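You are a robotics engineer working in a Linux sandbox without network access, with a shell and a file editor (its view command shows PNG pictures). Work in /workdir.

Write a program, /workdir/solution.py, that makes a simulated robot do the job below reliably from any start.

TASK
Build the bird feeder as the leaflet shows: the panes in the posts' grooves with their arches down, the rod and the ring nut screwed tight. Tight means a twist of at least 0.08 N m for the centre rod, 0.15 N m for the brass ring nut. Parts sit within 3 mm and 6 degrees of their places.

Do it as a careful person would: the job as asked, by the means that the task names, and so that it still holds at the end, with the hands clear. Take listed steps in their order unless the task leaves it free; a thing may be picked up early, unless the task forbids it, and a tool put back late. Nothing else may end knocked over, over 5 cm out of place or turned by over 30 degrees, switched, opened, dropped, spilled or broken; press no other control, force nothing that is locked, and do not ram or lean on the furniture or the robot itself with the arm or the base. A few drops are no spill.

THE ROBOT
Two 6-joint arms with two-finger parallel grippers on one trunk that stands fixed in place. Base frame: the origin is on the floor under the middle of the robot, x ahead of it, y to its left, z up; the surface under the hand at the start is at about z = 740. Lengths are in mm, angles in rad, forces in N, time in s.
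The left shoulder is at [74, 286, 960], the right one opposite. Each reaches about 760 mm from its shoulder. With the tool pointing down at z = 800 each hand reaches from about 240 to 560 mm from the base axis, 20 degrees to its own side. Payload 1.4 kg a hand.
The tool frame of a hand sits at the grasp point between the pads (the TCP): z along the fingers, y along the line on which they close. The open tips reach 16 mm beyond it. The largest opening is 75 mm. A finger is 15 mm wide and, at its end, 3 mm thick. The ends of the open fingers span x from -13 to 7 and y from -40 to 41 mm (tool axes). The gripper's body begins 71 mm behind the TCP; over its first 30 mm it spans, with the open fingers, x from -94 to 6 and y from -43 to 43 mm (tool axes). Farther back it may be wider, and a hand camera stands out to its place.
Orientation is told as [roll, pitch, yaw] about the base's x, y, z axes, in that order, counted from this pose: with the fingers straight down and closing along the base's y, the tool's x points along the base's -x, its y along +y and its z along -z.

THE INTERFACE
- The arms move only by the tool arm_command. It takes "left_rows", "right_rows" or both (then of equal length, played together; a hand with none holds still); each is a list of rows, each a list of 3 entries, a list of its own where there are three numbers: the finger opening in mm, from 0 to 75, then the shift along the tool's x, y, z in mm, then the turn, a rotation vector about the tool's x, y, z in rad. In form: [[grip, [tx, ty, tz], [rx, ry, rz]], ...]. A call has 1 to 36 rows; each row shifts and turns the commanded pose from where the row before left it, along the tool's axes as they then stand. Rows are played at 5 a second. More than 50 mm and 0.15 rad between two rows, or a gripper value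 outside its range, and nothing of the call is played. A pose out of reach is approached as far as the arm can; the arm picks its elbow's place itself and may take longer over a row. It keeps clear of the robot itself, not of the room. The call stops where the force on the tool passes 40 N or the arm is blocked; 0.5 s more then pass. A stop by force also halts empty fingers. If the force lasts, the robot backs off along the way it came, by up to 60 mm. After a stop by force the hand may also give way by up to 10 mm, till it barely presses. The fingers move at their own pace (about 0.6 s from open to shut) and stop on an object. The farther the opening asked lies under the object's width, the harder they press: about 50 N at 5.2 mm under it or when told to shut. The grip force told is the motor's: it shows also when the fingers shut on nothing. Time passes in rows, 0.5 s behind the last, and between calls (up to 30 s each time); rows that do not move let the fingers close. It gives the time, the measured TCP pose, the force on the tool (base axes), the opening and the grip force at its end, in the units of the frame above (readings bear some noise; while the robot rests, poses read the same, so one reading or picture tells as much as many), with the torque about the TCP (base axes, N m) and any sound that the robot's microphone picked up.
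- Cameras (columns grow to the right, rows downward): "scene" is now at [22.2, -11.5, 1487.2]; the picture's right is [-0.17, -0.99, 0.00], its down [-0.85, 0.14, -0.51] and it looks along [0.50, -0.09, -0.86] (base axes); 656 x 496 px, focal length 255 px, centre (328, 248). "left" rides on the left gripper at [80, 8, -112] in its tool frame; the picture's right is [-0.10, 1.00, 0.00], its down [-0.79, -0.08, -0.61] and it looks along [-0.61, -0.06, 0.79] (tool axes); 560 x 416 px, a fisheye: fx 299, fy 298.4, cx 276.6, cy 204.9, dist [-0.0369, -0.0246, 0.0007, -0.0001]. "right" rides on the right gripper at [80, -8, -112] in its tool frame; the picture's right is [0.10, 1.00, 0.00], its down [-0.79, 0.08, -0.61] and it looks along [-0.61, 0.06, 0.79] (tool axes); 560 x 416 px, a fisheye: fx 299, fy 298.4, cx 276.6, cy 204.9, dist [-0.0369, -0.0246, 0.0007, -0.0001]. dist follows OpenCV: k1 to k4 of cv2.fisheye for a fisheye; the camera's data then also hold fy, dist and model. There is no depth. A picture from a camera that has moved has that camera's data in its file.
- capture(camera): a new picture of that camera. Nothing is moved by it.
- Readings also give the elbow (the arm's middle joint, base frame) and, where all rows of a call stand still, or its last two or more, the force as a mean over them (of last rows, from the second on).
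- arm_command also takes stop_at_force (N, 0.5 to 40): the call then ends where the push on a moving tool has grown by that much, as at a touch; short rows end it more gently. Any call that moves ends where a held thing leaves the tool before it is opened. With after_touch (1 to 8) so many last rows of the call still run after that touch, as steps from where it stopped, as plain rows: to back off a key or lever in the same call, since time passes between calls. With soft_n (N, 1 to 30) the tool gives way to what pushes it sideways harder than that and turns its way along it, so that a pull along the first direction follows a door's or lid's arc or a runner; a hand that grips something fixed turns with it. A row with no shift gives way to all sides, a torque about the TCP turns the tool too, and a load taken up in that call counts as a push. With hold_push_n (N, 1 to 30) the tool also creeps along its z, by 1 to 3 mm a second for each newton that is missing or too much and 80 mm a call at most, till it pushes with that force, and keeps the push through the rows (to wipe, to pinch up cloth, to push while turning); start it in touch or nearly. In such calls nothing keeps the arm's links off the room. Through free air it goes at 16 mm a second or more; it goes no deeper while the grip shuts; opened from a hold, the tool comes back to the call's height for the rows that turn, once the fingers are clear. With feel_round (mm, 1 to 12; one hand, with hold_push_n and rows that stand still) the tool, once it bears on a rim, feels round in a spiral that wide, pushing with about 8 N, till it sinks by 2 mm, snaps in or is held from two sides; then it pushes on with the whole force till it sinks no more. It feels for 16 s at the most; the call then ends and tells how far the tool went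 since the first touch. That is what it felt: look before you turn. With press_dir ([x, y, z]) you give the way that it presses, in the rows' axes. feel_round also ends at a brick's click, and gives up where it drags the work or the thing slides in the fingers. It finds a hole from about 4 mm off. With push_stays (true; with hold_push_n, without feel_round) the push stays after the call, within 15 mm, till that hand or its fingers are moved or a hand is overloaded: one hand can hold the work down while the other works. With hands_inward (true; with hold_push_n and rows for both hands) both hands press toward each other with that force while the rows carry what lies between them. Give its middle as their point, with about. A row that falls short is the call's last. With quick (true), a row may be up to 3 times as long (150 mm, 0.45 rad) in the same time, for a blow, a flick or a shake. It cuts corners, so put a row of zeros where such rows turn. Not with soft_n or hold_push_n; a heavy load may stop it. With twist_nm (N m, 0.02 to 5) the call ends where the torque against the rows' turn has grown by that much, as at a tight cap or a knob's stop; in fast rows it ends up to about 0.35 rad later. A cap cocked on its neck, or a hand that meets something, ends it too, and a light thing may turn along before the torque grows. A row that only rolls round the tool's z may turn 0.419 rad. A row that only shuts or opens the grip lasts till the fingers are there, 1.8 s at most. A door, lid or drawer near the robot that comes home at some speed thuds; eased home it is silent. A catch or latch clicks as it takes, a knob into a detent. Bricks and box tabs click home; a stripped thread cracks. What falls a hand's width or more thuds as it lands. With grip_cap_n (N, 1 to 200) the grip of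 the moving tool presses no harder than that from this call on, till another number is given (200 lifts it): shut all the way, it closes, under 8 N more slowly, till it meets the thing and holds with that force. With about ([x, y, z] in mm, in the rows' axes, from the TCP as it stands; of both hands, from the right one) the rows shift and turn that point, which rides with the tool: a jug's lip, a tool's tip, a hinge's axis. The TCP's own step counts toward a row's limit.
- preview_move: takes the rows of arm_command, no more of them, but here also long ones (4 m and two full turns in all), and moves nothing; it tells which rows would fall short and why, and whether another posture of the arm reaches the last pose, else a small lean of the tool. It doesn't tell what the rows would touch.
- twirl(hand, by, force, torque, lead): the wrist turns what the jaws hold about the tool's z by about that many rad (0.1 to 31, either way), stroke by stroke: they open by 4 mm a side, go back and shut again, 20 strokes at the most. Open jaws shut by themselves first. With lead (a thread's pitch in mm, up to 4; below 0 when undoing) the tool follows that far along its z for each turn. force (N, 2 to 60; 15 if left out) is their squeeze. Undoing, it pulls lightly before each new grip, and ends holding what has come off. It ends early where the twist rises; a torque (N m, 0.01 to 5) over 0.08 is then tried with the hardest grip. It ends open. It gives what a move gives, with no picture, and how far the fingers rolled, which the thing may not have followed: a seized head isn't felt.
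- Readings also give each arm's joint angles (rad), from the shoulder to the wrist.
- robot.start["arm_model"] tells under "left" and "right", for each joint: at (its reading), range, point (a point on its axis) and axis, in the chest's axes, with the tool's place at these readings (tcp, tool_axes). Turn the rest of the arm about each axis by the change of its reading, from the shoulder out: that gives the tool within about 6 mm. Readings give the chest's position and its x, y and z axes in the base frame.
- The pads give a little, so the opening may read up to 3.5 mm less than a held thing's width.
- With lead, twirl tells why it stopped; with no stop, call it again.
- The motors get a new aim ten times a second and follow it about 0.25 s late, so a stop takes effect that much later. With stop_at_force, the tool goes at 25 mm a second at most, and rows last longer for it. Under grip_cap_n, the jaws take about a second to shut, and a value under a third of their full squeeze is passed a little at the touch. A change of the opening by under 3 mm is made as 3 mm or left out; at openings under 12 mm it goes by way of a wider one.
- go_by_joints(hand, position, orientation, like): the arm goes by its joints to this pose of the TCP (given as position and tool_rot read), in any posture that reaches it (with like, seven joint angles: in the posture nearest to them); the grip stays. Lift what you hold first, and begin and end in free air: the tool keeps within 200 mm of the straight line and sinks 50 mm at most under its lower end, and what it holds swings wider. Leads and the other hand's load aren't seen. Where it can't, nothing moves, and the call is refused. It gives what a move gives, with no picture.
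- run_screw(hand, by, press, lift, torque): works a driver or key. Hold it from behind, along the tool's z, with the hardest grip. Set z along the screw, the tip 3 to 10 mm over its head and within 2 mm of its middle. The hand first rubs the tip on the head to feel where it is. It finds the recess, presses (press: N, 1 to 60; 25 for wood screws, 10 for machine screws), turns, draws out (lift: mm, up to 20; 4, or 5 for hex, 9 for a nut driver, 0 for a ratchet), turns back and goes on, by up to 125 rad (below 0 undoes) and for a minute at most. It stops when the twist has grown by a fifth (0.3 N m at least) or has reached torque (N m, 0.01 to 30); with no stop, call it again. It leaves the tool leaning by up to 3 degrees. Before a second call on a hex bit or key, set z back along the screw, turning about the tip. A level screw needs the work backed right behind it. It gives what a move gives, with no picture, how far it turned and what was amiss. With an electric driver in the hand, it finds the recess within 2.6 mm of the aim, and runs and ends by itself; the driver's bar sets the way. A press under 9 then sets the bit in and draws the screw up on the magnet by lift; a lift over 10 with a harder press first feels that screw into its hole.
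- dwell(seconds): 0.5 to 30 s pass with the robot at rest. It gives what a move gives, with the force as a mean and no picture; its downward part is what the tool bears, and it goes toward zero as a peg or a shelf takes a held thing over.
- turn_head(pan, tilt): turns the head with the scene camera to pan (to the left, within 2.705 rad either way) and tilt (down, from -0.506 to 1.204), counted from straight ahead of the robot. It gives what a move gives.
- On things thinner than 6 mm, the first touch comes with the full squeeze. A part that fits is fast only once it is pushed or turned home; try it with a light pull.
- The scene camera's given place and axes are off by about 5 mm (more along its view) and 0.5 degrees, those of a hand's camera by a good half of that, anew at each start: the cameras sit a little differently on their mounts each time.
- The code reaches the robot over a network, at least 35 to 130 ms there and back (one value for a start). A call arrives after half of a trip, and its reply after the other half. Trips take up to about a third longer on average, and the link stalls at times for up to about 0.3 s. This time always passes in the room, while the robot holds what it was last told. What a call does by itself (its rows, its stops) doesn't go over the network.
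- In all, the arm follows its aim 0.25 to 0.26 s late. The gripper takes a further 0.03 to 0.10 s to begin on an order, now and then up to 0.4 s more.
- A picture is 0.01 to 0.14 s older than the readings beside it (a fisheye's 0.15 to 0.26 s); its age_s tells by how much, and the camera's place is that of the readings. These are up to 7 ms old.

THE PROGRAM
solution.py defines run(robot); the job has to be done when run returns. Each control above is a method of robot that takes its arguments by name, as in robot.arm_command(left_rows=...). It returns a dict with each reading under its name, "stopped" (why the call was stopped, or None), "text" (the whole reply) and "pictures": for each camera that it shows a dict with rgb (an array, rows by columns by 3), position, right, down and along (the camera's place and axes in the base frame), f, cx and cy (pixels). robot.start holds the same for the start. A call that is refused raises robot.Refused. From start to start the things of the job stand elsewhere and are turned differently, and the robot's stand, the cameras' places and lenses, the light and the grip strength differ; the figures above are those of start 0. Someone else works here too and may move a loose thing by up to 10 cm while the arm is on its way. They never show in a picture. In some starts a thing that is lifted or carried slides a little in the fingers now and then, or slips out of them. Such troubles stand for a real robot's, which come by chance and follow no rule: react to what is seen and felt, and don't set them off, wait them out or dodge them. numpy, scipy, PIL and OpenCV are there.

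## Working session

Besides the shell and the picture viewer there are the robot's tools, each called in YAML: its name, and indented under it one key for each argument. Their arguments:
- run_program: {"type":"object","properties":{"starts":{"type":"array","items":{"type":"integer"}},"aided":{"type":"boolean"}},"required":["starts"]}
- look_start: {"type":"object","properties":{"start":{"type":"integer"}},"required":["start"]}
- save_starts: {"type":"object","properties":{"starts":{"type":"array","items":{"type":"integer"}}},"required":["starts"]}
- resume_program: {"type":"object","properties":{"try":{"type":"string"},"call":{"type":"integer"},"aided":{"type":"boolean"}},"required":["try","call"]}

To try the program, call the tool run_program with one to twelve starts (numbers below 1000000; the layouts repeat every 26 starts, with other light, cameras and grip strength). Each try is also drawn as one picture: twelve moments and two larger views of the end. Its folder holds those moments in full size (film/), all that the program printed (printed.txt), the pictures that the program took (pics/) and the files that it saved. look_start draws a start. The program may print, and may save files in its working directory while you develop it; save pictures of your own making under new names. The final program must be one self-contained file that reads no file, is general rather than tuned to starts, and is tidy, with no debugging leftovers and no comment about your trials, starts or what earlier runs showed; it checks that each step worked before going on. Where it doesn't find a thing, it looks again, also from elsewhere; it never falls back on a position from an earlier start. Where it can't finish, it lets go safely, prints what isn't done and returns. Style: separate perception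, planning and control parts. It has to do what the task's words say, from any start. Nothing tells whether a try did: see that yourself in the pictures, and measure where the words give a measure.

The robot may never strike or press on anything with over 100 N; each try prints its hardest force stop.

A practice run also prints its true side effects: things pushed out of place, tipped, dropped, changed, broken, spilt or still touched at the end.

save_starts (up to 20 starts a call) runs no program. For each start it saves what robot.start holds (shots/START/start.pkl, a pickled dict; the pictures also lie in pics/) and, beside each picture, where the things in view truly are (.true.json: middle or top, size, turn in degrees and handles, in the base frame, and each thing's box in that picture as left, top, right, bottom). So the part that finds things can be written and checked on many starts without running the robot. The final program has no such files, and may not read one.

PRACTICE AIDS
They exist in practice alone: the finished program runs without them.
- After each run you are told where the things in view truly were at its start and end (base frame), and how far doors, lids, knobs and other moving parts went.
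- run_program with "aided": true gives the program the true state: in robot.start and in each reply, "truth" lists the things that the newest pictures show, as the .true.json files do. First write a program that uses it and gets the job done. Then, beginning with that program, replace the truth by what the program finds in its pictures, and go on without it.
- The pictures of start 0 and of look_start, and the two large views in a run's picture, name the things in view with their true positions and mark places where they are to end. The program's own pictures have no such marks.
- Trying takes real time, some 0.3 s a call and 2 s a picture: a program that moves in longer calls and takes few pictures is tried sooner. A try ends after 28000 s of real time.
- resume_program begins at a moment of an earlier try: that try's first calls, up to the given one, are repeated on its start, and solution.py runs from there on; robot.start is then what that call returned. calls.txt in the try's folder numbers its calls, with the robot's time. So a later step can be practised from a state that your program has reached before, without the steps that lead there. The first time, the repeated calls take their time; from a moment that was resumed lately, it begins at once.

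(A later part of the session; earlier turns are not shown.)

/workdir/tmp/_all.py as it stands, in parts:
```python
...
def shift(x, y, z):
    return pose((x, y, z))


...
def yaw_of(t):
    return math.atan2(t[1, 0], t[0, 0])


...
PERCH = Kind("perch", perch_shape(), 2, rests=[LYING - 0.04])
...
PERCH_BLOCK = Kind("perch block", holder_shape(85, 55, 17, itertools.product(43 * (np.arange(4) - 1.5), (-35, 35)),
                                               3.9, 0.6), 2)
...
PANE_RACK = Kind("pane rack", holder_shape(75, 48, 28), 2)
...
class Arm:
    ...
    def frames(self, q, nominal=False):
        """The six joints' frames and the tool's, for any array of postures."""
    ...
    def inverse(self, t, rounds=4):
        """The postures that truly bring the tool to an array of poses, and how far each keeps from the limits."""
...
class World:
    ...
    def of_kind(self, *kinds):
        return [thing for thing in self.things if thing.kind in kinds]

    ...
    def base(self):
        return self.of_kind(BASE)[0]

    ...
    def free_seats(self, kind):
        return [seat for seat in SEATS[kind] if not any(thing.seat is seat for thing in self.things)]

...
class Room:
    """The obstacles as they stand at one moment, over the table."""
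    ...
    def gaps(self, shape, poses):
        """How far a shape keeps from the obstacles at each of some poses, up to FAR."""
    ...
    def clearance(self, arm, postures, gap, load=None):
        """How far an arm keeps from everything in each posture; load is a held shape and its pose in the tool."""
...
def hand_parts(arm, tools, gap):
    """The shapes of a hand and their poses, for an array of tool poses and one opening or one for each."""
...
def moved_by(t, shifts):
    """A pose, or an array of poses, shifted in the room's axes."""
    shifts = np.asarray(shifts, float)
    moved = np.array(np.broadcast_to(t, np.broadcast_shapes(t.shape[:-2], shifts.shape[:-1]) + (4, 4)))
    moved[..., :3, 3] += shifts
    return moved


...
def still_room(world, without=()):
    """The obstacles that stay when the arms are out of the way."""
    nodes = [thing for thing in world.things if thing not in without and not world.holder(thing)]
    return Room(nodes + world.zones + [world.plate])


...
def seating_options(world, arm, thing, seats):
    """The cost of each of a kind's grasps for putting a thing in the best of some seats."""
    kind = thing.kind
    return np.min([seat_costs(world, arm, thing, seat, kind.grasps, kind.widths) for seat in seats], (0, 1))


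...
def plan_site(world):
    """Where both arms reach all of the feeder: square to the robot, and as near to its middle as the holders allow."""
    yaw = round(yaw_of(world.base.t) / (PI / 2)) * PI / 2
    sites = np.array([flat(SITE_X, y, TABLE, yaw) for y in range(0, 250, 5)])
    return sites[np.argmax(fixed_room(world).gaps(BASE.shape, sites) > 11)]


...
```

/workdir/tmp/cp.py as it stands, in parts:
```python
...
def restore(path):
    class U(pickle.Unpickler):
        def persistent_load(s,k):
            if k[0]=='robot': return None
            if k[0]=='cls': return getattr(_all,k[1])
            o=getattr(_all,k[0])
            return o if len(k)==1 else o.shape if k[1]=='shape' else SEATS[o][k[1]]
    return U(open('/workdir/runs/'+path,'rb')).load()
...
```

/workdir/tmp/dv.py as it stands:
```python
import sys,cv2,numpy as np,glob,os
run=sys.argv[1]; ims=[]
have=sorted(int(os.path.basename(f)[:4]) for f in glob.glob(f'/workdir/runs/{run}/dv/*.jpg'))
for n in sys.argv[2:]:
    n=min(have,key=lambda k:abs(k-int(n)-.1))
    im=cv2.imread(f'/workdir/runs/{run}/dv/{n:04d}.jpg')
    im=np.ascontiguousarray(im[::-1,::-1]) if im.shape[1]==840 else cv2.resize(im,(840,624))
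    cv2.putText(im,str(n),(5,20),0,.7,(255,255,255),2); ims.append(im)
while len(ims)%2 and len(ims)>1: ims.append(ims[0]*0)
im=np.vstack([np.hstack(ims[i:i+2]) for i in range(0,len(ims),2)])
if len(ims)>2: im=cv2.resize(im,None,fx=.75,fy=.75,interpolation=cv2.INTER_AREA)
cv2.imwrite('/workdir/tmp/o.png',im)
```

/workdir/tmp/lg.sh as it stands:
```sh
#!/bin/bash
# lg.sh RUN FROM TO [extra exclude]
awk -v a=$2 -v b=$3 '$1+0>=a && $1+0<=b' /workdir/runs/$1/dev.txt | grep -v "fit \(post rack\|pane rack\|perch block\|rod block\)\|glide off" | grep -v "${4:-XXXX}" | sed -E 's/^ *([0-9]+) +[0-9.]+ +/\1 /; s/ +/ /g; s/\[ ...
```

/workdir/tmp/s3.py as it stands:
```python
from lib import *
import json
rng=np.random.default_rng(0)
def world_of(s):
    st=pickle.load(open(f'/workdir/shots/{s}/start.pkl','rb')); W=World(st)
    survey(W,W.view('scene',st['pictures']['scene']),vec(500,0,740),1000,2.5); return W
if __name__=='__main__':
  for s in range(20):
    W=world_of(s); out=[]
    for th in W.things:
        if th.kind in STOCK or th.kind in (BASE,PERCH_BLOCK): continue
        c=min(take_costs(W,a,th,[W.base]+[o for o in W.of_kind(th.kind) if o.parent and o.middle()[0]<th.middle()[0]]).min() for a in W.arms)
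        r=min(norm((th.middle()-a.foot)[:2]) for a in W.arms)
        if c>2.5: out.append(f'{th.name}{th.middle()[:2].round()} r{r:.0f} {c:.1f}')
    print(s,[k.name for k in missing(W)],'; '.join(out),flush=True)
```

View /workdir/tmp/o.png

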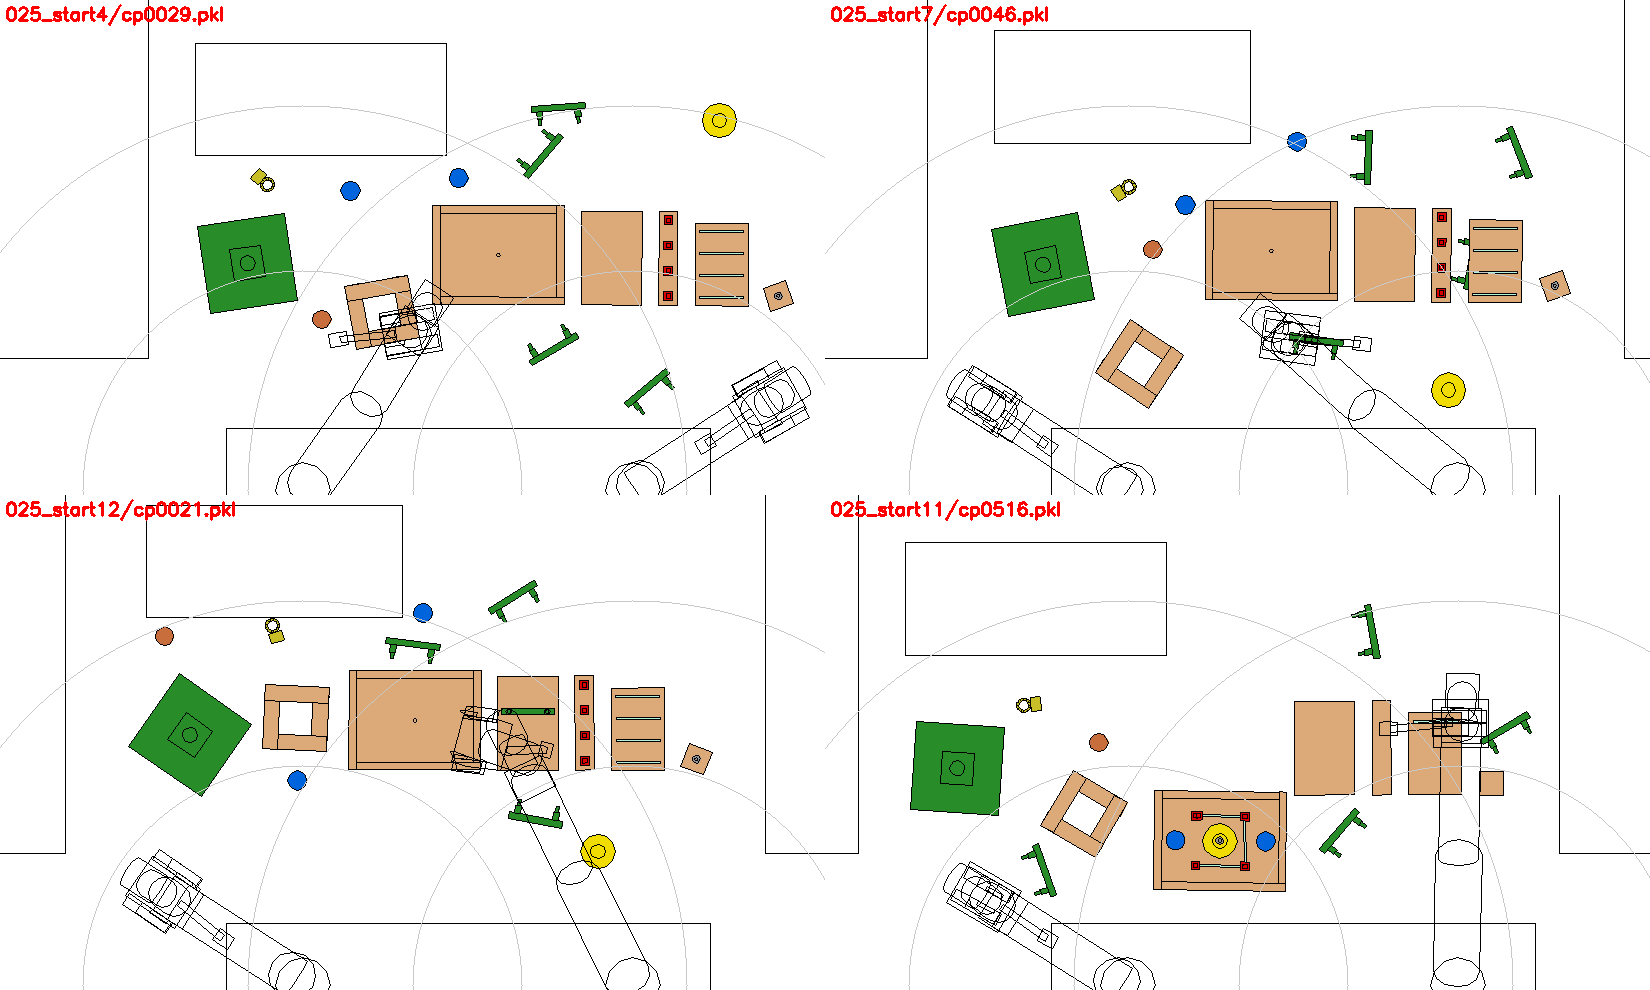

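```bash
cd /workdir; tmp/lg.sh 025_start5 690 992 "fit\|grip\|let_go" | head -120
```

```text
692 -> None h 24.0 err[0.17 -0.41][-18 7 2] bias[0 0 0]
692 descend 28.50
692 -> None h 24.0 err[0.17 -0.41][-18 7 2] bias[0 0 0]
692 align 13.50 [0 0]
699 -> None h 13.6 err[0.11 0.15][-3 2 -1] bias[0.1 2.2 -0.5]
699 probe 11.00
702 -> True h 3.9 err[-0.55 -0.08][-6 4 -1] bias[0.1 2.2 -0.5]
702 descend 0.00
703 -> None h 0.2 err[-0.55 0.44][-2 4 -1] bias[0.5 2 -0.5]
704 leave
708 -> None h -0.0 err[-0.76 0.37][3 -5 -7] bias[0.5 2 -0.5]
708 CHECKPOINT perch
708 install perch
708 bring perch ([0 83 39])
708 find perch right
711 take right[55 13 22]z[-0.82 -0.57 -0.09] perch
711 close_on right[55 13 22]z[-0.82 -0.57 -0.09] perch
718 TROUBLE the fingers shut to 0 mm on the perch
718 install perch
718 bring perch ([0 83 39])
718 find perch right
720 rake perch
727 find perch right
729 take left[-35 12 3]z[-0 -0.57 -0.82] perch
730 close_on left[-35 12 3]z[-0 -0.57 -0.82] perch
738 hand_over left [0.88 0.66 1.41 0.65 1.59 1.89] right[-11 -3 29]z[-0.56 0.26 -0.78]
739 close_on right[-11 -3 29]z[-0.56 0.26 -0.78] perch
747 hand_over right [0.82 -0.04 1.8 1.03 1.27 -1.94] left[-43 -16 22]z[-0.31 0.94 -0.14]
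749 close_on left[-43 -16 22]z[-0.31 0.94 -0.14] perch
757 approach
762 -> None h 26.9 err[-2.5 -1.07][-18 14 -40] bias[0 0 0]
762 descend 28.50
762 -> None h 26.9 err[-2.5 -1.07][-18 14 -40] bias[0 0 0]
762 align 13.50 [0 0]
773 -> None h 14.1 err[-0.04 -0.43][-1 3 -1] bias[0.5 -1.3 0.4]
773 probe 11.00
776 -> True h 6.9 err[0.6 0.19][3 9 -5] bias[0.5 -1.3 0.4]
776 descend 0.00
777 -> None h 0.9 err[0.69 -0.05][2 6 -2] bias[0.1 -1.3 0.4]
778 leave
782 -> None h -0.3 err[-0.46 -0.25][-2 2 -8] bias[0.1 -1.3 0.4]
782 CHECKPOINT perch
782 install perch
782 bring perch ([0 83 39])
782 find perch right
785 take right[-9 15 22]z[0.72 -0.69 -0.1 ] perch
785 close_on right[-9 15 22]z[0.72 -0.69 -0.1 ] perch
792 TROUBLE the fingers shut to 0 mm on the perch
792 install perch
792 bring perch ([0 83 39])
792 find perch right
794 take right[-9 15 22]z[0.72 -0.69 -0.1 ] perch
794 close_on right[-9 15 22]z[0.72 -0.69 -0.1 ] perch
801 put_down right [321.5 -342.6 745.2]
805 take right[2 14 20]z[-0 -1 0] perch
805 close_on right[2 14 20]z[-0 -1 0] perch
812 put_down right [313.1 -356.6 745.2]
816 take right[2 14 20]z[-0 -1 0] perch
816 close_on right[2 14 20]z[-0 -1 0] perch
823 put_down right [318.4 -365.4 745.2]
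827 take right[2 14 20]z[-0 -1 0] perch
827 close_on right[2 14 20]z[-0 -1 0] perch
834 put_down right [322.1 -365.4 745.2]
838 take right[2 14 20]z[-0 -1 0] perch
838 close_on right[2 14 20]z[-0 -1 0] perch
845 put_down right [320.5 -379.6 745.2]
849 take right[2 14 20]z[-0 -1 0] perch
849 close_on right[2 14 20]z[-0 -1 0] perch
856 put_down right [326.4 -382.7 745.2]
860 TROUBLE no way to the seat for the perch
860 install perch
860 bring perch ([0 83 39])
860 take right[2 14 20]z[-0 -1 0] perch
860 close_on right[2 14 20]z[-0 -1 0] perch
867 put_down right [309.2 -375.2 745.2]
871 take right[2 14 20]z[-0 -1 0] perch
871 close_on right[2 14 20]z[-0 -1 0] perch
878 put_down right [320 -377.9 745.2]
882 take right[2 14 20]z[-0 -1 0] perch
882 close_on right[2 14 20]z[-0 -1 0] perch
889 put_down right [326.6 -382.3 745.2]
893 take right[2 14 20]z[-0 -1 0] perch
893 close_on right[2 14 20]z[-0 -1 0] perch
900 put_down right [310.6 -409.2 745.2]
904 take right[2 14 20]z[-0 -1 0] perch
904 close_on right[2 14 20]z[-0 -1 0] perch
911 put_down right [295.4 -436.8 745.2]
915 take right[2 14 20]z[-0 -1 0] perch
915 close_on right[2 14 20]z[-0 -1 0] perch
922 put_down right [289.2 -440 745.2]
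926 TROUBLE no way to the seat for the perch
926 install perch
926 bring perch ([0 83 39])
926 take right[2 14 20]z[-0 -1 0] perch
926 close_on right[2 14 20]z[-0 -1 0] perch
933 put_down right [281.4 -441.2 745.2]
937 take right[2 14 20]z[-0 -1 0] perch
937 close_on right[2 14 20]z[-0 -1 0] perch
944 put_down right [298.5 -431.7 745.2]
948 take right[2 14 20]z[-0 -1 0] perch
948 close_on right[2 14 20]z[-0 -1 0] perch
955 put_down right [294.5 -444.7 745.2]
959 take right[0 14 20]z[0.16 -0.99 0 ] perch
959 close_on right[0 14 20]z[0.16 -0.99 0 ] perch
966 put_down right [289 -446.8 745.2]
970 take right[-2 14 20]z[0 -1 0] perch
970 close_on right[-2 14 20]z[0 -1 0] perch
977 put_down right [289.3 -438.8 745.2]
981 take right[-2 14 20]z[0 -1 0] perch
981 close_on right[-2 14 20]z[0 -1 0] perch
988 put_down right [311.2 -446.3 745.2]
992 TROUBLE no way to the seat for the perch
992 Traceback (most recent call last):
992 CHECKPOINT failed
```

```bash
cd /workdir/tmp; ls ../runs/025_start5/*.pkl ../runs/025_start2/*.pkl | tr '\n' ' '; python3 top.py 025_start5/cp0992.pkl 025_start2/cp1043.pkl 025_start9/cp0571.pkl 025_start10/cp0850.pkl
```

```text
../runs/025_start2/cp0021.pkl ../runs/025_start2/cp0089.pkl ../runs/025_start2/cp0220.pkl ../runs/025_start2/cp0251.pkl ../runs/025_start2/cp0280.pkl ../runs/025_start2/cp0318.pkl ../runs/025_start2/cp0346.pkl ../runs/025_start2/cp0374.pkl ../runs/025_start2/cp0403.pkl ../runs/025_start2/cp0428.pkl ../runs/025_start2/cp0469.pkl ../runs/025_start2/cp0508.pkl ../runs/025_start2/cp0560.pkl ../runs/025_start2/cp0695.pkl ../runs/025_start2/cp0722.pkl ../runs/025_start2/cp0750.pkl ../runs/025_start2/cp0775.pkl ../runs/025_start2/cp0814.pkl ../runs/025_start2/cp1043.pkl ../runs/025_start2/log.pkl ../runs/025_start5/cp0021.pkl ../runs/025_start5/cp0092.pkl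 ../runs/025_start5/cp0231.pkl ../runs/025_start5/cp0263.pkl ../runs/025_start5/cp0288.pkl ../runs/025_start5/cp0321.pkl ../runs/025_start5/cp0348.pkl ../runs/025_start5/cp0374.pkl ../runs/025_start5/cp0395.pkl ../runs/025_start5/cp0428.pkl ../runs/025_start5/cp0476.pkl ../runs/025_start5/cp0515.pkl ../runs/025_start5/cp0553.pkl ../runs/025_start5/cp0598.pkl ../runs/025_start5/cp0628.pkl ../runs/025_start5/cp0670.pkl ../runs/025_start5/cp0708.pkl ../runs/025_start5/cp0782.pkl ../runs/025_start5/cp0992.pkl ../runs/025_start5/log.pkl 
```

View /workdir/tmp/o.png

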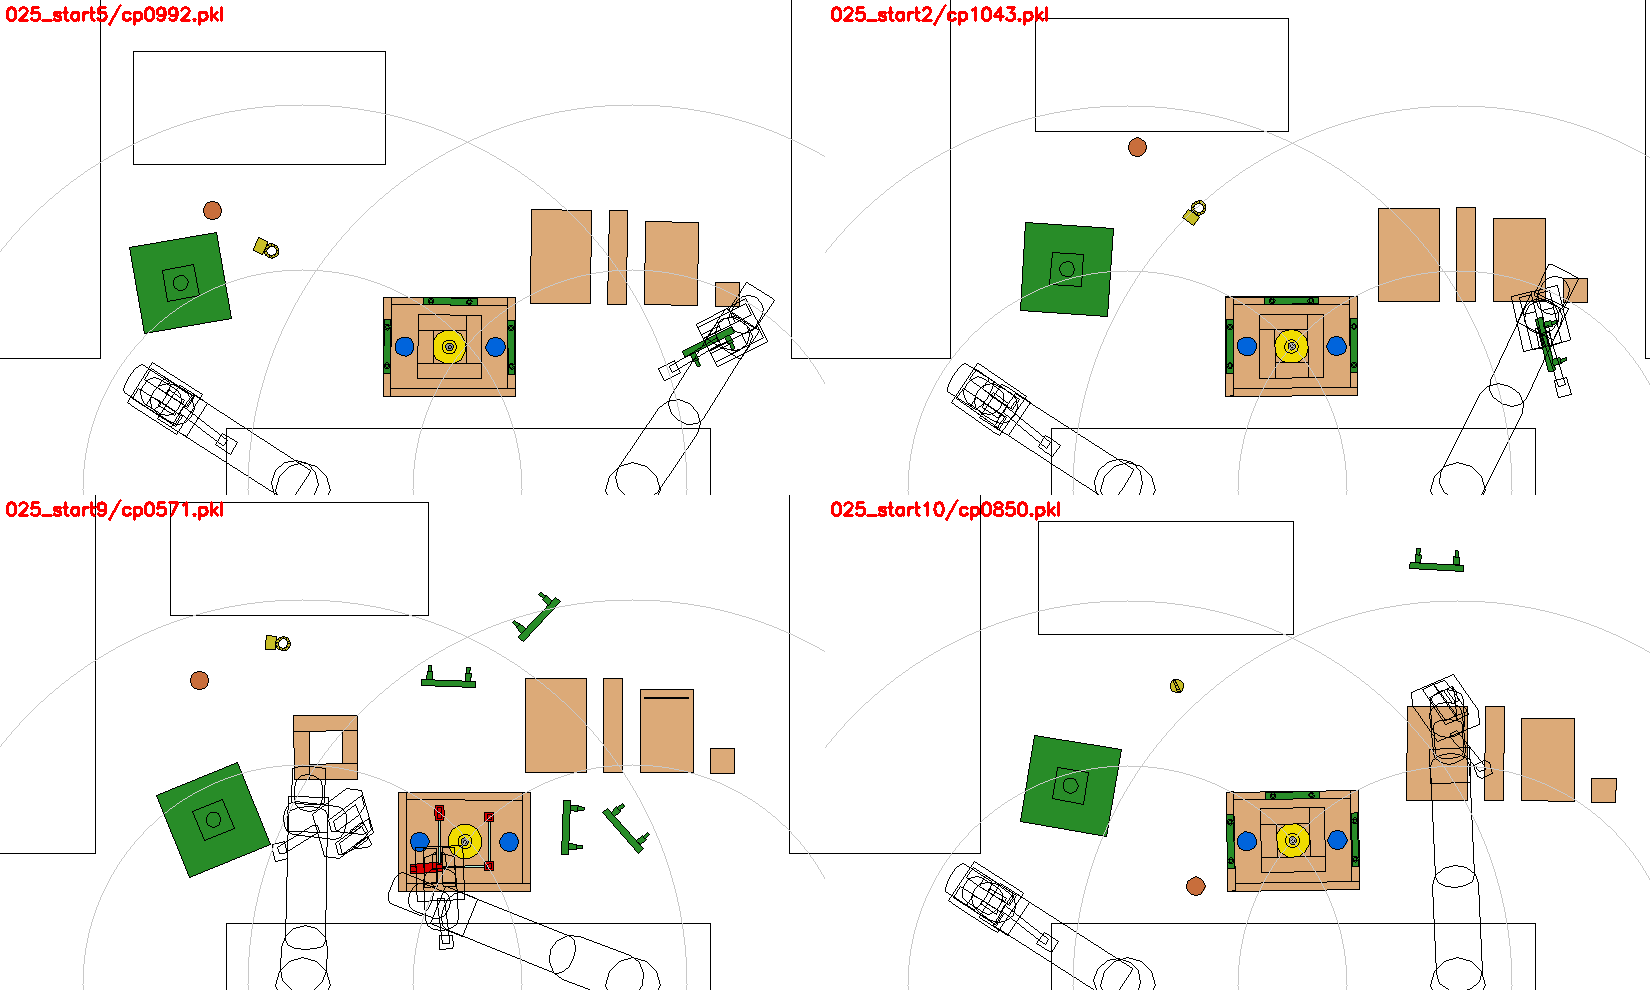

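```bash
cd /workdir/tmp; cat > p1.py <<'EOF'
from cp import *
for p in ['025_start5/cp0782.pkl','025_start2/cp0814.pkl','025_start10/cp0850.pkl']:
    J=restore(p); W=J.world
    th=[t for t in W.of_kind(PERCH) if t.seat is None][0]; seat=W.free_seats(PERCH)
    print(p,W.base.t[:3,3],yaw_of(W.base.t),[ (W.base.t@s)[:3,3].round() for s in seat])
    b0=W.base.t.copy()
    for dx in (0,-20,-10,10,20):
      W.base.t=moved_by(b0,(dx,0,0))
      for a in W.arms:
        c=seating_options(W,a,th,seat); o=np.argsort(c)[:4]
        print(' ',dx,a.name,np.isfinite(c).sum(),[(round(c[i],1),PERCH.grasps[i][:3,3].round().tolist(),PERCH.grasps[i][:3,2].round(2).tolist()) for i in o[:2] if np.isfinite(c[i])])
EOF
time python3 p1.py
```

```text
025_start5/cp0782.pkl [319.895  34.272 740.08 ] 1.5661707305686619 [array([237.,  35., 779.])]
  0 left 0 []
  0 right 0 []
  -20 left 0 []
  -20 right 0 []
  -10 left 0 []
  -10 right 0 []
  10 left 11 [(np.float64(0.6), [18.0, -3.0, 30.0], [0.0, 0.31, -0.95]), (np.float64(0.6), [1.0, -3.0, 30.0], [0.0, 0.31, -0.95])]
  10 right 12 [(np.float64(0.6), [-16.0, 3.0, 30.0], [0.0, -0.31, -0.95]), (np.float64(0.7), [1.0, 3.0, 30.0], [0.0, -0.31, -0.95])]
  20 left 11 [(np.float64(0.6), [18.0, -3.0, 30.0], [0.0, 0.31, -0.95]), (np.float64(0.6), [1.0, -3.0, 30.0], [0.0, 0.31, -0.95])]
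  20 right 12 [(np.float64(0.6), [-16.0, 3.0, 30.0], [0.0, -0.31, -0.95]), (np.float64(0.6), [1.0, 3.0, 30.0], [0.0, -0.31, -0.95])]
025_start2/cp0814.pkl [321.273   2.614 739.921] 1.5740533862170154 [array([238.,   2., 779.])]
  0 left 0 []
  0 right 0 []
  -20 left 0 []
  -20 right 0 []
  -10 left 0 []
  -10 right 0 []
  10 left 11 [(np.float64(0.6), [18.0, -3.0, 30.0], [0.0, 0.31, -0.95]), (np.float64(0.6), [1.0, -3.0, 30.0], [0.0, 0.31, -0.95])]
  10 right 13 [(np.float64(0.6), [-16.0, 3.0, 30.0], [0.0, -0.31, -0.95]), (np.float64(0.6), [1.0, 3.0, 30.0], [0.0, -0.31, -0.95])]
  20 left 11 [(np.float64(0.6), [18.0, -3.0, 30.0], [0.0, 0.31, -0.95]), (np.float64(0.6), [1.0, -3.0, 30.0], [0.0, 0.31, -0.95])]
  20 right 13 [(np.float64(0.6), [-16.0, 3.0, 30.0], [0.0, -0.31, -0.95]), (np.float64(0.6), [1.0, 3.0, 30.0], [0.0, -0.31, -0.95])]
025_start10/cp0850.pkl [322.25    0.494 740.005] 1.5829070821013358 [array([239.,  -1., 779.])]
  0 left 0 []
  0 right 0 []
  -20 left 0 []
  -20 right 0 []
  -10 left 0 []
  -10 right 0 []
  10 left 14 [(np.float64(0.5), [18.0, -3.0, 30.0], [0.0, 0.31, -0.95]), (np.float64(0.5), [1.0, -3.0, 30.0], [0.0, 0.31, -0.95])]
  10 right 17 [(np.float64(0.5), [-16.0, 3.0, 30.0], [0.0, -0.31, -0.95]), (np.float64(0.5), [-1.0, 3.0, 31.0], [0.2, -0.3, -0.93])]
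  20 left 14 [(np.float64(0.5), [1.0, -3.0, 30.0], [0.0, 0.31, -0.95]), (np.float64(0.5), [18.0, -3.0, 30.0], [0.0, 0.31, -0.95])]
  20 right 17 [(np.float64(0.4), [-16.0, 3.0, 30.0], [0.0, -0.31, -0.95]), (np.float64(0.4), [1.0, 3.0, 30.0], [0.0, -0.31, -0.95])]
real	0m7.568s
user	0m13.635s
sys	0m0.618s
```

```bash
cd /workdir/tmp; cat > p2.py <<'EOF'
from cp import *
J=restore('025_start2/cp0814.pkl'); W=J.world
th=[t for t in W.of_kind(PERCH) if t.seat is None][0]; seat=W.free_seats(PERCH)[0]
a=W.left
b0=W.base.t.copy(); W.base.t=moved_by(b0,(10,0,0)); i=np.argmin(seating_options(W,a,th,[seat]))
for dx in (10,5,0,-10):
  W.base.t=moved_by(b0,(dx,0,0))
  for sp in PERCH.seat_spins:
    tool=W.base.t@seat@sp@PERCH.grasps[i]
    for nm,t in (('at',tool),('back',tool@shift(0,0,-35)),('up',moved_by(tool,23*Z))):
        q,m=a.inverse(t[None]); fr=a.frames(q); out=[]
        for n in still_room(W,[th]).nodes:
            R=Room([n])
            for k,(sh,ps) in enumerate(hand_parts(a,fr[6],20)+[(a.joints[j].shape,fr[j]) for j in (1,2,3)]):
                g=R.gaps(sh,ps)[0]
                if g<6: out.append(f'{n.name}/{k}:{g:.1f}')
        print(dx,nm,m.round(2),out,still_room(W,[th]).clearance(a,q,20).round(1))
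EOF
python3 p2.py
```

```text
10 at [-0.29] ['post/0:-7.3', 'post/3:-8.8', 'pane/0:-2.5', 'pane/3:-3.8', 'pane/0:-3.2', 'pane/3:-2.7', 'frame/0:-8.3', 'frame/3:-3.6', 'rod/0:3.5', 'rod/6:-7.4'] [-8.8]
10 back [-0.27] ['post/3:-7.4', 'pane/3:-3.8', 'pane/3:-0.7', 'frame/2:5.5', 'frame/3:-8.4', 'rod/0:0.4'] [-7.4]
10 up [-0.29] ['post/3:-7.8', 'pane/3:-3.9', 'pane/3:0.5', 'frame/0:-0.7', 'frame/3:-7.9', 'rod/0:3.5', 'rod/6:3.2'] [-7.8]
10 at [0.72] ['frame/0:2.8', 'plate/0:5.0'] [2.8]
10 back [0.7] [] [16.6]
10 up [0.7] [] [9.4]
5 at [-0.3] ['post/0:-7.3', 'post/3:-8.8', 'pane/0:-2.5', 'pane/3:-3.8', 'pane/0:-3.2', 'pane/3:-2.7', 'frame/0:-8.3', 'frame/3:-3.6', 'rod/0:3.5', 'rod/6:-6.8'] [-8.8]
5 back [-0.28] ['post/3:-7.4', 'pane/3:-3.8', 'pane/3:-0.7', 'frame/2:5.5', 'frame/3:-8.4', 'rod/0:0.4'] [-7.4]
5 up [-0.3] ['post/3:-7.8', 'pane/3:-3.9', 'pane/3:0.5', 'frame/0:-0.7', 'frame/3:-7.9', 'rod/0:3.5', 'rod/6:3.3'] [-7.8]
5 at [0.72] ['frame/0:2.8', 'plate/0:1.6'] [1.6]
5 back [0.7] [] [13.4]
5 up [0.7] [] [9.4]
0 at [-0.31] ['post/0:-7.3', 'post/3:-8.8', 'pane/0:-2.5', 'pane/3:-3.8', 'pane/0:-3.2', 'pane/3:-2.7', 'frame/0:-8.3', 'frame/3:-3.6', 'rod/0:3.5', 'rod/6:-6.2'] [-8.8]
0 back [-0.29] ['post/3:-7.4', 'pane/3:-3.8', 'pane/3:-0.7', 'frame/2:5.5', 'frame/3:-8.4', 'rod/0:0.4'] [-7.4]
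0 up [-0.31] ['post/3:-7.8', 'pane/3:-3.9', 'pane/3:0.5', 'frame/0:-0.7', 'frame/3:-7.9', 'rod/0:3.5', 'rod/6:3.5'] [-7.8]
0 at [0.72] ['frame/0:2.8', 'plate/0:-2.4'] [-2.4]
0 back [0.71] [] [10.9]
0 up [0.71] [] [9.4]
-10 at [-0.33] ['post/0:-7.3', 'post/3:-8.8', 'pane/0:-2.5', 'pane/3:-3.8', 'pane/0:-3.2', 'pane/3:-2.7', 'frame/0:-8.3', 'frame/3:-3.6', 'rod/0:3.5', 'rod/6:-5.0'] [-8.8]
-10 back [-0.31] ['post/3:-7.4', 'pane/3:-3.8', 'pane/3:-0.7', 'frame/2:5.5', 'frame/3:-8.4', 'rod/0:0.4'] [-7.4]
-10 up [-0.33] ['post/3:-7.8', 'pane/3:-3.9', 'pane/3:0.5', 'frame/0:-0.7', 'frame/3:-7.9', 'rod/0:3.5', 'rod/6:3.7'] [-7.8]
-10 at [0.73] ['frame/0:2.8', 'plate/0:-9.8', 'plate/3:-1.1'] [-9.8]
-10 back [0.71] ['plate/3:5.8'] [5.8]
-10 up [0.71] [] [6.3]
```

```bash
cd /workdir; tail -qn1 runs/025_start*/printed.txt; for s in 1 2 3 5 6 8 9 10 11; do echo "== $s: $(grep -c ' hand_over' runs/025_start$s/dev.txt) hand-overs"; grep "install\| hand_over\| rake\| put_down\| drag" runs/025_start$s/dev.txt | awk '{printf "%s ", ($3=="install")? "|"$4 : substr($3,1,4)}' | cut -c1-400; echo; done
```

```text
calls 337 sim 857 wait 922 cpu 32
calls 851 sim 1678 wait 2126 cpu 103
calls 516 sim 978 wait 1258 cpu 62
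calls 22 sim 59 wait 46 cpu 5
calls 1043 sim 1879 wait 2469 cpu 137
calls 811 sim 1354 wait 1899 cpu 103
calls 29 sim 73 wait 58 cpu 7
calls 993 sim 1784 wait 2179 cpu 131
calls 989 sim 2047 wait 3213 cpu 112
calls 46 sim 107 wait 89 cpu 10
calls 862 sim 1673 wait 2820 cpu 106
calls 573 sim 1062 wait 1350 cpu 69
== 1: 0 hand-overs
put_ drag |rod |rod |cone |cup |cup |cup rake |cup rake  line line 

== 2: 1 hand-overs
put_ put_ put_ put_ drag |rod |rod |cone |cup |cup |post |post |post |post |pane |pane |pane |pane |pane |frame |perch |perch |perch hand |perch put_ put_ put_ put_ put_ put_ |perch put_ put_ put_ put_ put_ put_ |perch put_ put_ put_ put_ put_ put_ |perch put_ put_  line 

== 3: 2 hand-overs
put_ put_ drag |rod |cone |cup |cup |cup |post |post hand hand |post |post |pane |pane |pane |pane |frame |frame |frame |frame  line put_ 

== 5: 4 hand-overs
put_ put_ put_ drag drag |rod |cone |cup |cup |post |post |post |post |pane |pane |pane |pane |frame |perch hand |perch hand |perch |perch rake hand hand |perch |perch put_ put_ put_ put_ put_ put_ |perch put_ put_ put_ put_ put_ put_ |perch put_ put_ put_ put_ put_ put_  line 

== 6: 3 hand-overs
put_ put_ drag |rod |rod |cone |cup |cup |post |post |post |post |pane |pane |pane |pane |frame |perch |perch |perch |perch hand |perch hand |roof |washer |nut hand 

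== 8: 5 hand-overs
put_ drag |rod |cone |cup |cup |post |post |post |post hand hand |pane |pane |pane |pane |frame |perch hand |perch |perch |perch hand |roof |washer |nut hand 

== 9: 2 hand-overs
put_ drag |rod |cone |cup |cup |post |post |post |post hand hand |pane |pane |pane |pane |pane rake |pane rake |pane rake |pane rake  line line 

== 10: 6 hand-overs
put_ put_ drag |rod |rod |cone |cup |cup |post |post |post |post hand hand |pane |pane |pane |pane |frame |perch hand |perch hand |perch hand hand |perch rake rake rake rake |perch rake rake rake rake |perch rake rake |perch rake  line line 

== 11: 1 hand-overs
put_ drag |rod |rod |cone |cup |cup |post |post |post |post hand |pane |pane |pane |pane |pane |pane |pane  line 
```

```bash
cd /workdir/tmp; cat > p3.py <<'EOF'
from s3 import *
for s in range(20):
    W=world_of(s); site=plan_site(W)
    print(s,'base',W.base.t[:2,3].round(),round(math.degrees(yaw_of(W.base.t))),'site',site[:2,3],[(k.name,W.of_kind(k)[0].t[:2,3].round().tolist()) for k in (PERCH_BLOCK,PANE_RACK) if W.of_kind(k)],W.sides,flush=True)
EOF
time python3 p3.py
```

```text
0 base [498. -90.] 86 site [320.   0.] [('perch block', [330.0, 207.0]), ('pane rack', [471.0, -362.0])] [-557.5  480. ]
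1 base [411. 186.] 1 site [320. 105.] [('perch block', [484.0, -58.0]), ('pane rack', [475.0, -260.0])] [-455.   602.5]
2 base [485. -97.] 90 site [320.   0.] [('perch block', [486.0, -211.0]), ('pane rack', [475.0, -411.0])] [-610.  545.]
3 base [511. -58.] 9 site [320.   0.] [('perch block', [479.0, -259.0]), ('pane rack', [467.0, -459.0])] [-657.5  482.5]
4 base [ 487. -171.] 90 site [320.   0.] [('perch block', [411.0, 163.0]), ('pane rack', [470.0, -462.0])] [-662.5  435. ]
5 base [509.  35.] 90 site [320.  30.] [('perch block', [487.0, -167.0]), ('pane rack', [474.0, -368.0])] [-557.5  462.5]
6 base [499. -88.] 89 site [320.   0.] [('perch block', [446.0, 55.0]), ('pane rack', [479.0, -362.0])] [-557.5  415. ]
7 base [495. -77.] 88 site [320.   0.] [('perch block', [237.0, 104.0]), ('pane rack', [483.0, -370.0])] [-572.5  432.5]
8 base [439. -64.] 7 site [320.   0.] [('perch block', [493.0, -258.0]), ('pane rack', [484.0, -459.0])] [-657.5  407.5]
9 base [408.  36.] 90 site [320.   0.] [('perch block', [535.0, -160.0])] [-555.  425.]
10 base [538. -44.] 85 site [320.   0.] [('perch block', [482.0, -260.0]), ('pane rack', [470.0, -460.0])] [-662.5  530. ]
11 base [469. 141.] 89 site [320. 135.] [('perch block', [492.0, -56.0]), ('pane rack', [482.0, -257.0])] [-455.   542.5]
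12 base [545.  97.] 90 site [320.   0.] [('perch block', [537.0, -109.0]), ('pane rack', [524.0, -308.0])] [-510.  615.]
13 base [437.  52.] 167 site [320.  10.] [('perch block', [486.0, -154.0]), ('pane rack', [473.0, -355.0])] [-542.5  657.5]
14 base [508.  90.] 88 site [320.  80.] [('perch block', [490.0, -113.0]), ('pane rack', [478.0, -314.0])] [-517.5  630. ]
15 base [367. 128.] -3 site [320.  65.] [('perch block', [490.0, -99.0]), ('pane rack', [480.0, -300.0])] [-502.5  567.5]
16 base [420.  88.] 98 site [320.  75.] [('perch block', [486.0, -117.0]), ('pane rack', [473.0, -317.0])] [-512.5  687.5]
17 base [413.  92.] 167 site [320.  55.] [('perch block', [495.0, -110.0]), ('pane rack', [482.0, -310.0])] [-510.   552.5]
18 base [471.  47.] 86 site [320.  35.] [('perch block', [479.0, -157.0]), ('pane rack', [467.0, -358.0])] [-557.5  645. ]
19 base [ 482. -130.] 89 site [320.   0.] [('perch block', [437.0, 218.0]), ('pane rack', [462.0, -408.0])] [-600.   472.5]
real	0m52.610s
user	0m55.722s
sys	0m0.979s
```

```bash
cd /workdir; tmp/lg.sh 025_start1 289 336 | head -130
```

```text
289 fit base R n297 sh0.83 su10 d[1.1 -1 -0.5][5 2 1]
289 fit cone R n37 sh0.77 su1 d[0.1 -0 0.3][1 1 0]
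289 fit rod R n66 sh0.90 su1 d[0.2 -0.1 -0 ][-0 1 0]
289 -> None h 0.2 err[0.15 0.38][1 2 -0] bias[-1.1 -3.3 -1.4]
289 CHECKPOINT cone
289 install cup
289 bring cup ([-82 0 15])
289 find cup left
292 fit cup L n94 sh0.59 su1 d[0.1 4.9 0.2][1 -1 53]
292 fit cup L n94 sh0.59 su1 d[0.1 4.9 0.2][1 -1 53]
292 take left[-1 1 34]z[0.14 -0.14 -0.98] cup
292 close_on left[-1 1 34]z[0.14 -0.14 -0.98] cup
294 fit base L n206 sh0.86 su7 d[1.5 0.6 -1.2][5 -2 -2]
294 fit cup L n94 sh0.70 su12 d[-0.1 -3 0.8][1 -1 -67]
297 grip (0,20.00) left tcp[498.7 347.1 774 ] gap34.6 F 16.6 M 0.02 -0.04 spring 0.0
300 fit base L n194 sh0.82 su1 d[0.4 0.2 -0.2][2 -1 -1]
300 fit cup L n71 sh0.62 su1 d[0.7 -1.1 0.4][-3 -4 -1]
300 fit+ cup L n73 sh0.56 su2 d[2.2 -0.8 0.5][-2 -78 -19]
300 approach
302 fit base L n275 sh0.89 su5 d[-0.5 -0.9 -0.2][4 -1 -2]
302 fit cup L n73 sh0.20 su11 d[-0.6 -0.1 -0.6][-4 5 0]
302 fit+ cup L n74 sh0.56 su0 d[-1.3 0.8 -2.6][9 29 13]
304 fit base R n187 sh0.78 su10 d[-1.5 0.3 -0.8][4 6 5]
304 fit cup R n46 sh0.37 su4 d[0.9 -0.9 -2 ][15 13 -6]
304 fit+ cup R n47 sh0.49 su2 d[3.2 2.2 -2 ][116 -39 -15]
304 -> None h 19.7 err[2.29 0.01][9 28 15] bias[0 0 0]
304 descend 27.50
304 -> None h 19.7 err[2.29 0.01][9 28 15] bias[0 0 0]
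304 align 12.50 [0 0]
307 fit base L n219 sh0.92 su1 d[-0.3 0.3 0 ][1 2 1]
307 fit cup L n71 sh0.52 su0 d[-0.2 0.5 0.4][3 -1 6]
307 fit+ cup L n74 sh0.49 su0 d[-0 0 0.1][-5 7 49]
308 fit base R n167 sh0.72 su1 d[0.1 0.1 -0.1][-0 -0 1]
308 fit cup R n44 sh0.52 su4 d[1 -1.5 -1.2][-16 -3 -1]
308 fit+ cup R n42 sh0.60 su0 d[2.2 -1.9 -1 ][-59 -69 -56]
310 fit base L n230 sh0.88 su1 d[-0 0 -0.2][2 0 -0]
310 fit cup L n71 sh0.53 su1 d[0 0.2 0.1][4 -1 0]
310 fit+ cup L n71 sh0.51 su0 d[0.8 0.4 -0.1][16 -20 -1]
311 fit base R n166 sh0.76 su0 d[0 0 -0][1 -0 0]
311 fit cup R n44 sh0.46 su1 d[0 -0.1 -0.2][0 -1 -1]
311 fit+ cup R n45 sh0.53 su1 d[2.2 0.6 0.5][-18 -97 17]
311 -> None h 13.2 err[-0.36 0.21][12 -4 -3] bias[0.6 1.8 -0.6]
311 probe 10.00
314 -> True h 3.9 err[-0.18 0.03][5 -2 -4] bias[0.6 1.8 -0.6]
314 descend 0.00
315 -> None h -0.1 err[-0.22 0.11][7 -5 -4] bias[0.7 1.7 -0.6]
316 leave
316 let_go left 35.60
317 grip (43.60) left tcp[236.7 102.1 789.5] gap43.6 F 0.1 M -0.01 0.03 spring 0.0
319 fit base R n162 sh0.75 su1 d[0.1 -0 -0.1][-0 -0 1]
319 fit cup R n31 sh0.30 su1 d[0.5 -0.5 -0.3][-1 1 -0]
319 fit+ cup R n31 sh0.62 su1 d[0.2 -0.5 -1.8][-41 75 -1]
320 fit base L n261 sh0.84 su2 d[-0.4 -0.3 0.2][2 0 -3]
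320 fit cup L n69 sh0.75 su8 d[0.1 -0.1 -0.9][30 -70 -55]
320 TROUBLE the cup doesn't sit in its place
320 install cup
320 bring cup ([-82 0 15])
320 take right[-1 -3 34]z[0.1 0.38 -0.92] cup
321 close_on right[-1 -3 34]z[0.1 0.38 -0.92] cup
323 fit base R n139 sh0.92 su3 d[0.3 -1 0.4][-3 -1 -2]
323 fit cup R n69 sh0.73 su21 d[-0.7 1.1 1.2][5 2 50]
326 grip (0,20.00) right tcp[241 103.2 786.5] gap34.6 F 16.7 M 0.03 0.03 spring -0.02
328 fit base R n121 sh0.92 su1 d[-0.2 -0.6 0.4][-2 0 -1]
328 fit cup R n75 sh0.44 su1 d[0.5 0.9 0.2][-0 -7 3]
328 fit+ cup R n75 sh0.43 su0 d[0.5 1 0.1][-0 -8 -1]
328 approach
329 TROUBLE the right arm stopped: stopped in row 5 (right hand): the held thing left the tool; the commanded pose is no
329 install cup
329 bring cup ([-82 0 15])
329 find cup None
332 fit base L n260 sh0.85 su11 d[-1 0.1 1.4][2 3 -6]
332 fit cup L n57 sh0.25 su0 d[5.9 3.8 0 ][0 -0 113]
332 fit cup L n57 sh0.25 su0 d[5.9 3.8 0 ][0 -0 113]
332 fit cup L n60 sh0.41 su0 d[1 -1.5 0.1][-0 0 80]
334 fit base L n376 sh0.87 su1 d[0.3 0 0.1][-1 0 2]
336 fit base L n237 sh0.90 su8 d[-0.7 0.5 0.7][5 2 -4]
336 fit cup L n60 sh0.21 su0 d[3.5 5.3 -0 ][-0 0 59]
336 fit cup L n60 sh0.21 su0 d[3.5 5.3 -0 ][-0 0 59]
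336 fit cup L n21 sh0.48 su1 d[-3 -3 -2][-134 133 -0]
336 rake cup
336 TROUBLE the cup is out of reach
336 install cup
336 bring cup ([-82 0 15])
336 rake cup
336 TROUBLE the cup is out of reach
336 Traceback (most recent call last):
336 CHECKPOINT failed
```

```bash
cd /workdir; python3 tmp/dv.py 025_start1 310 311 319 320 328 336
```

```text
(no output)
```

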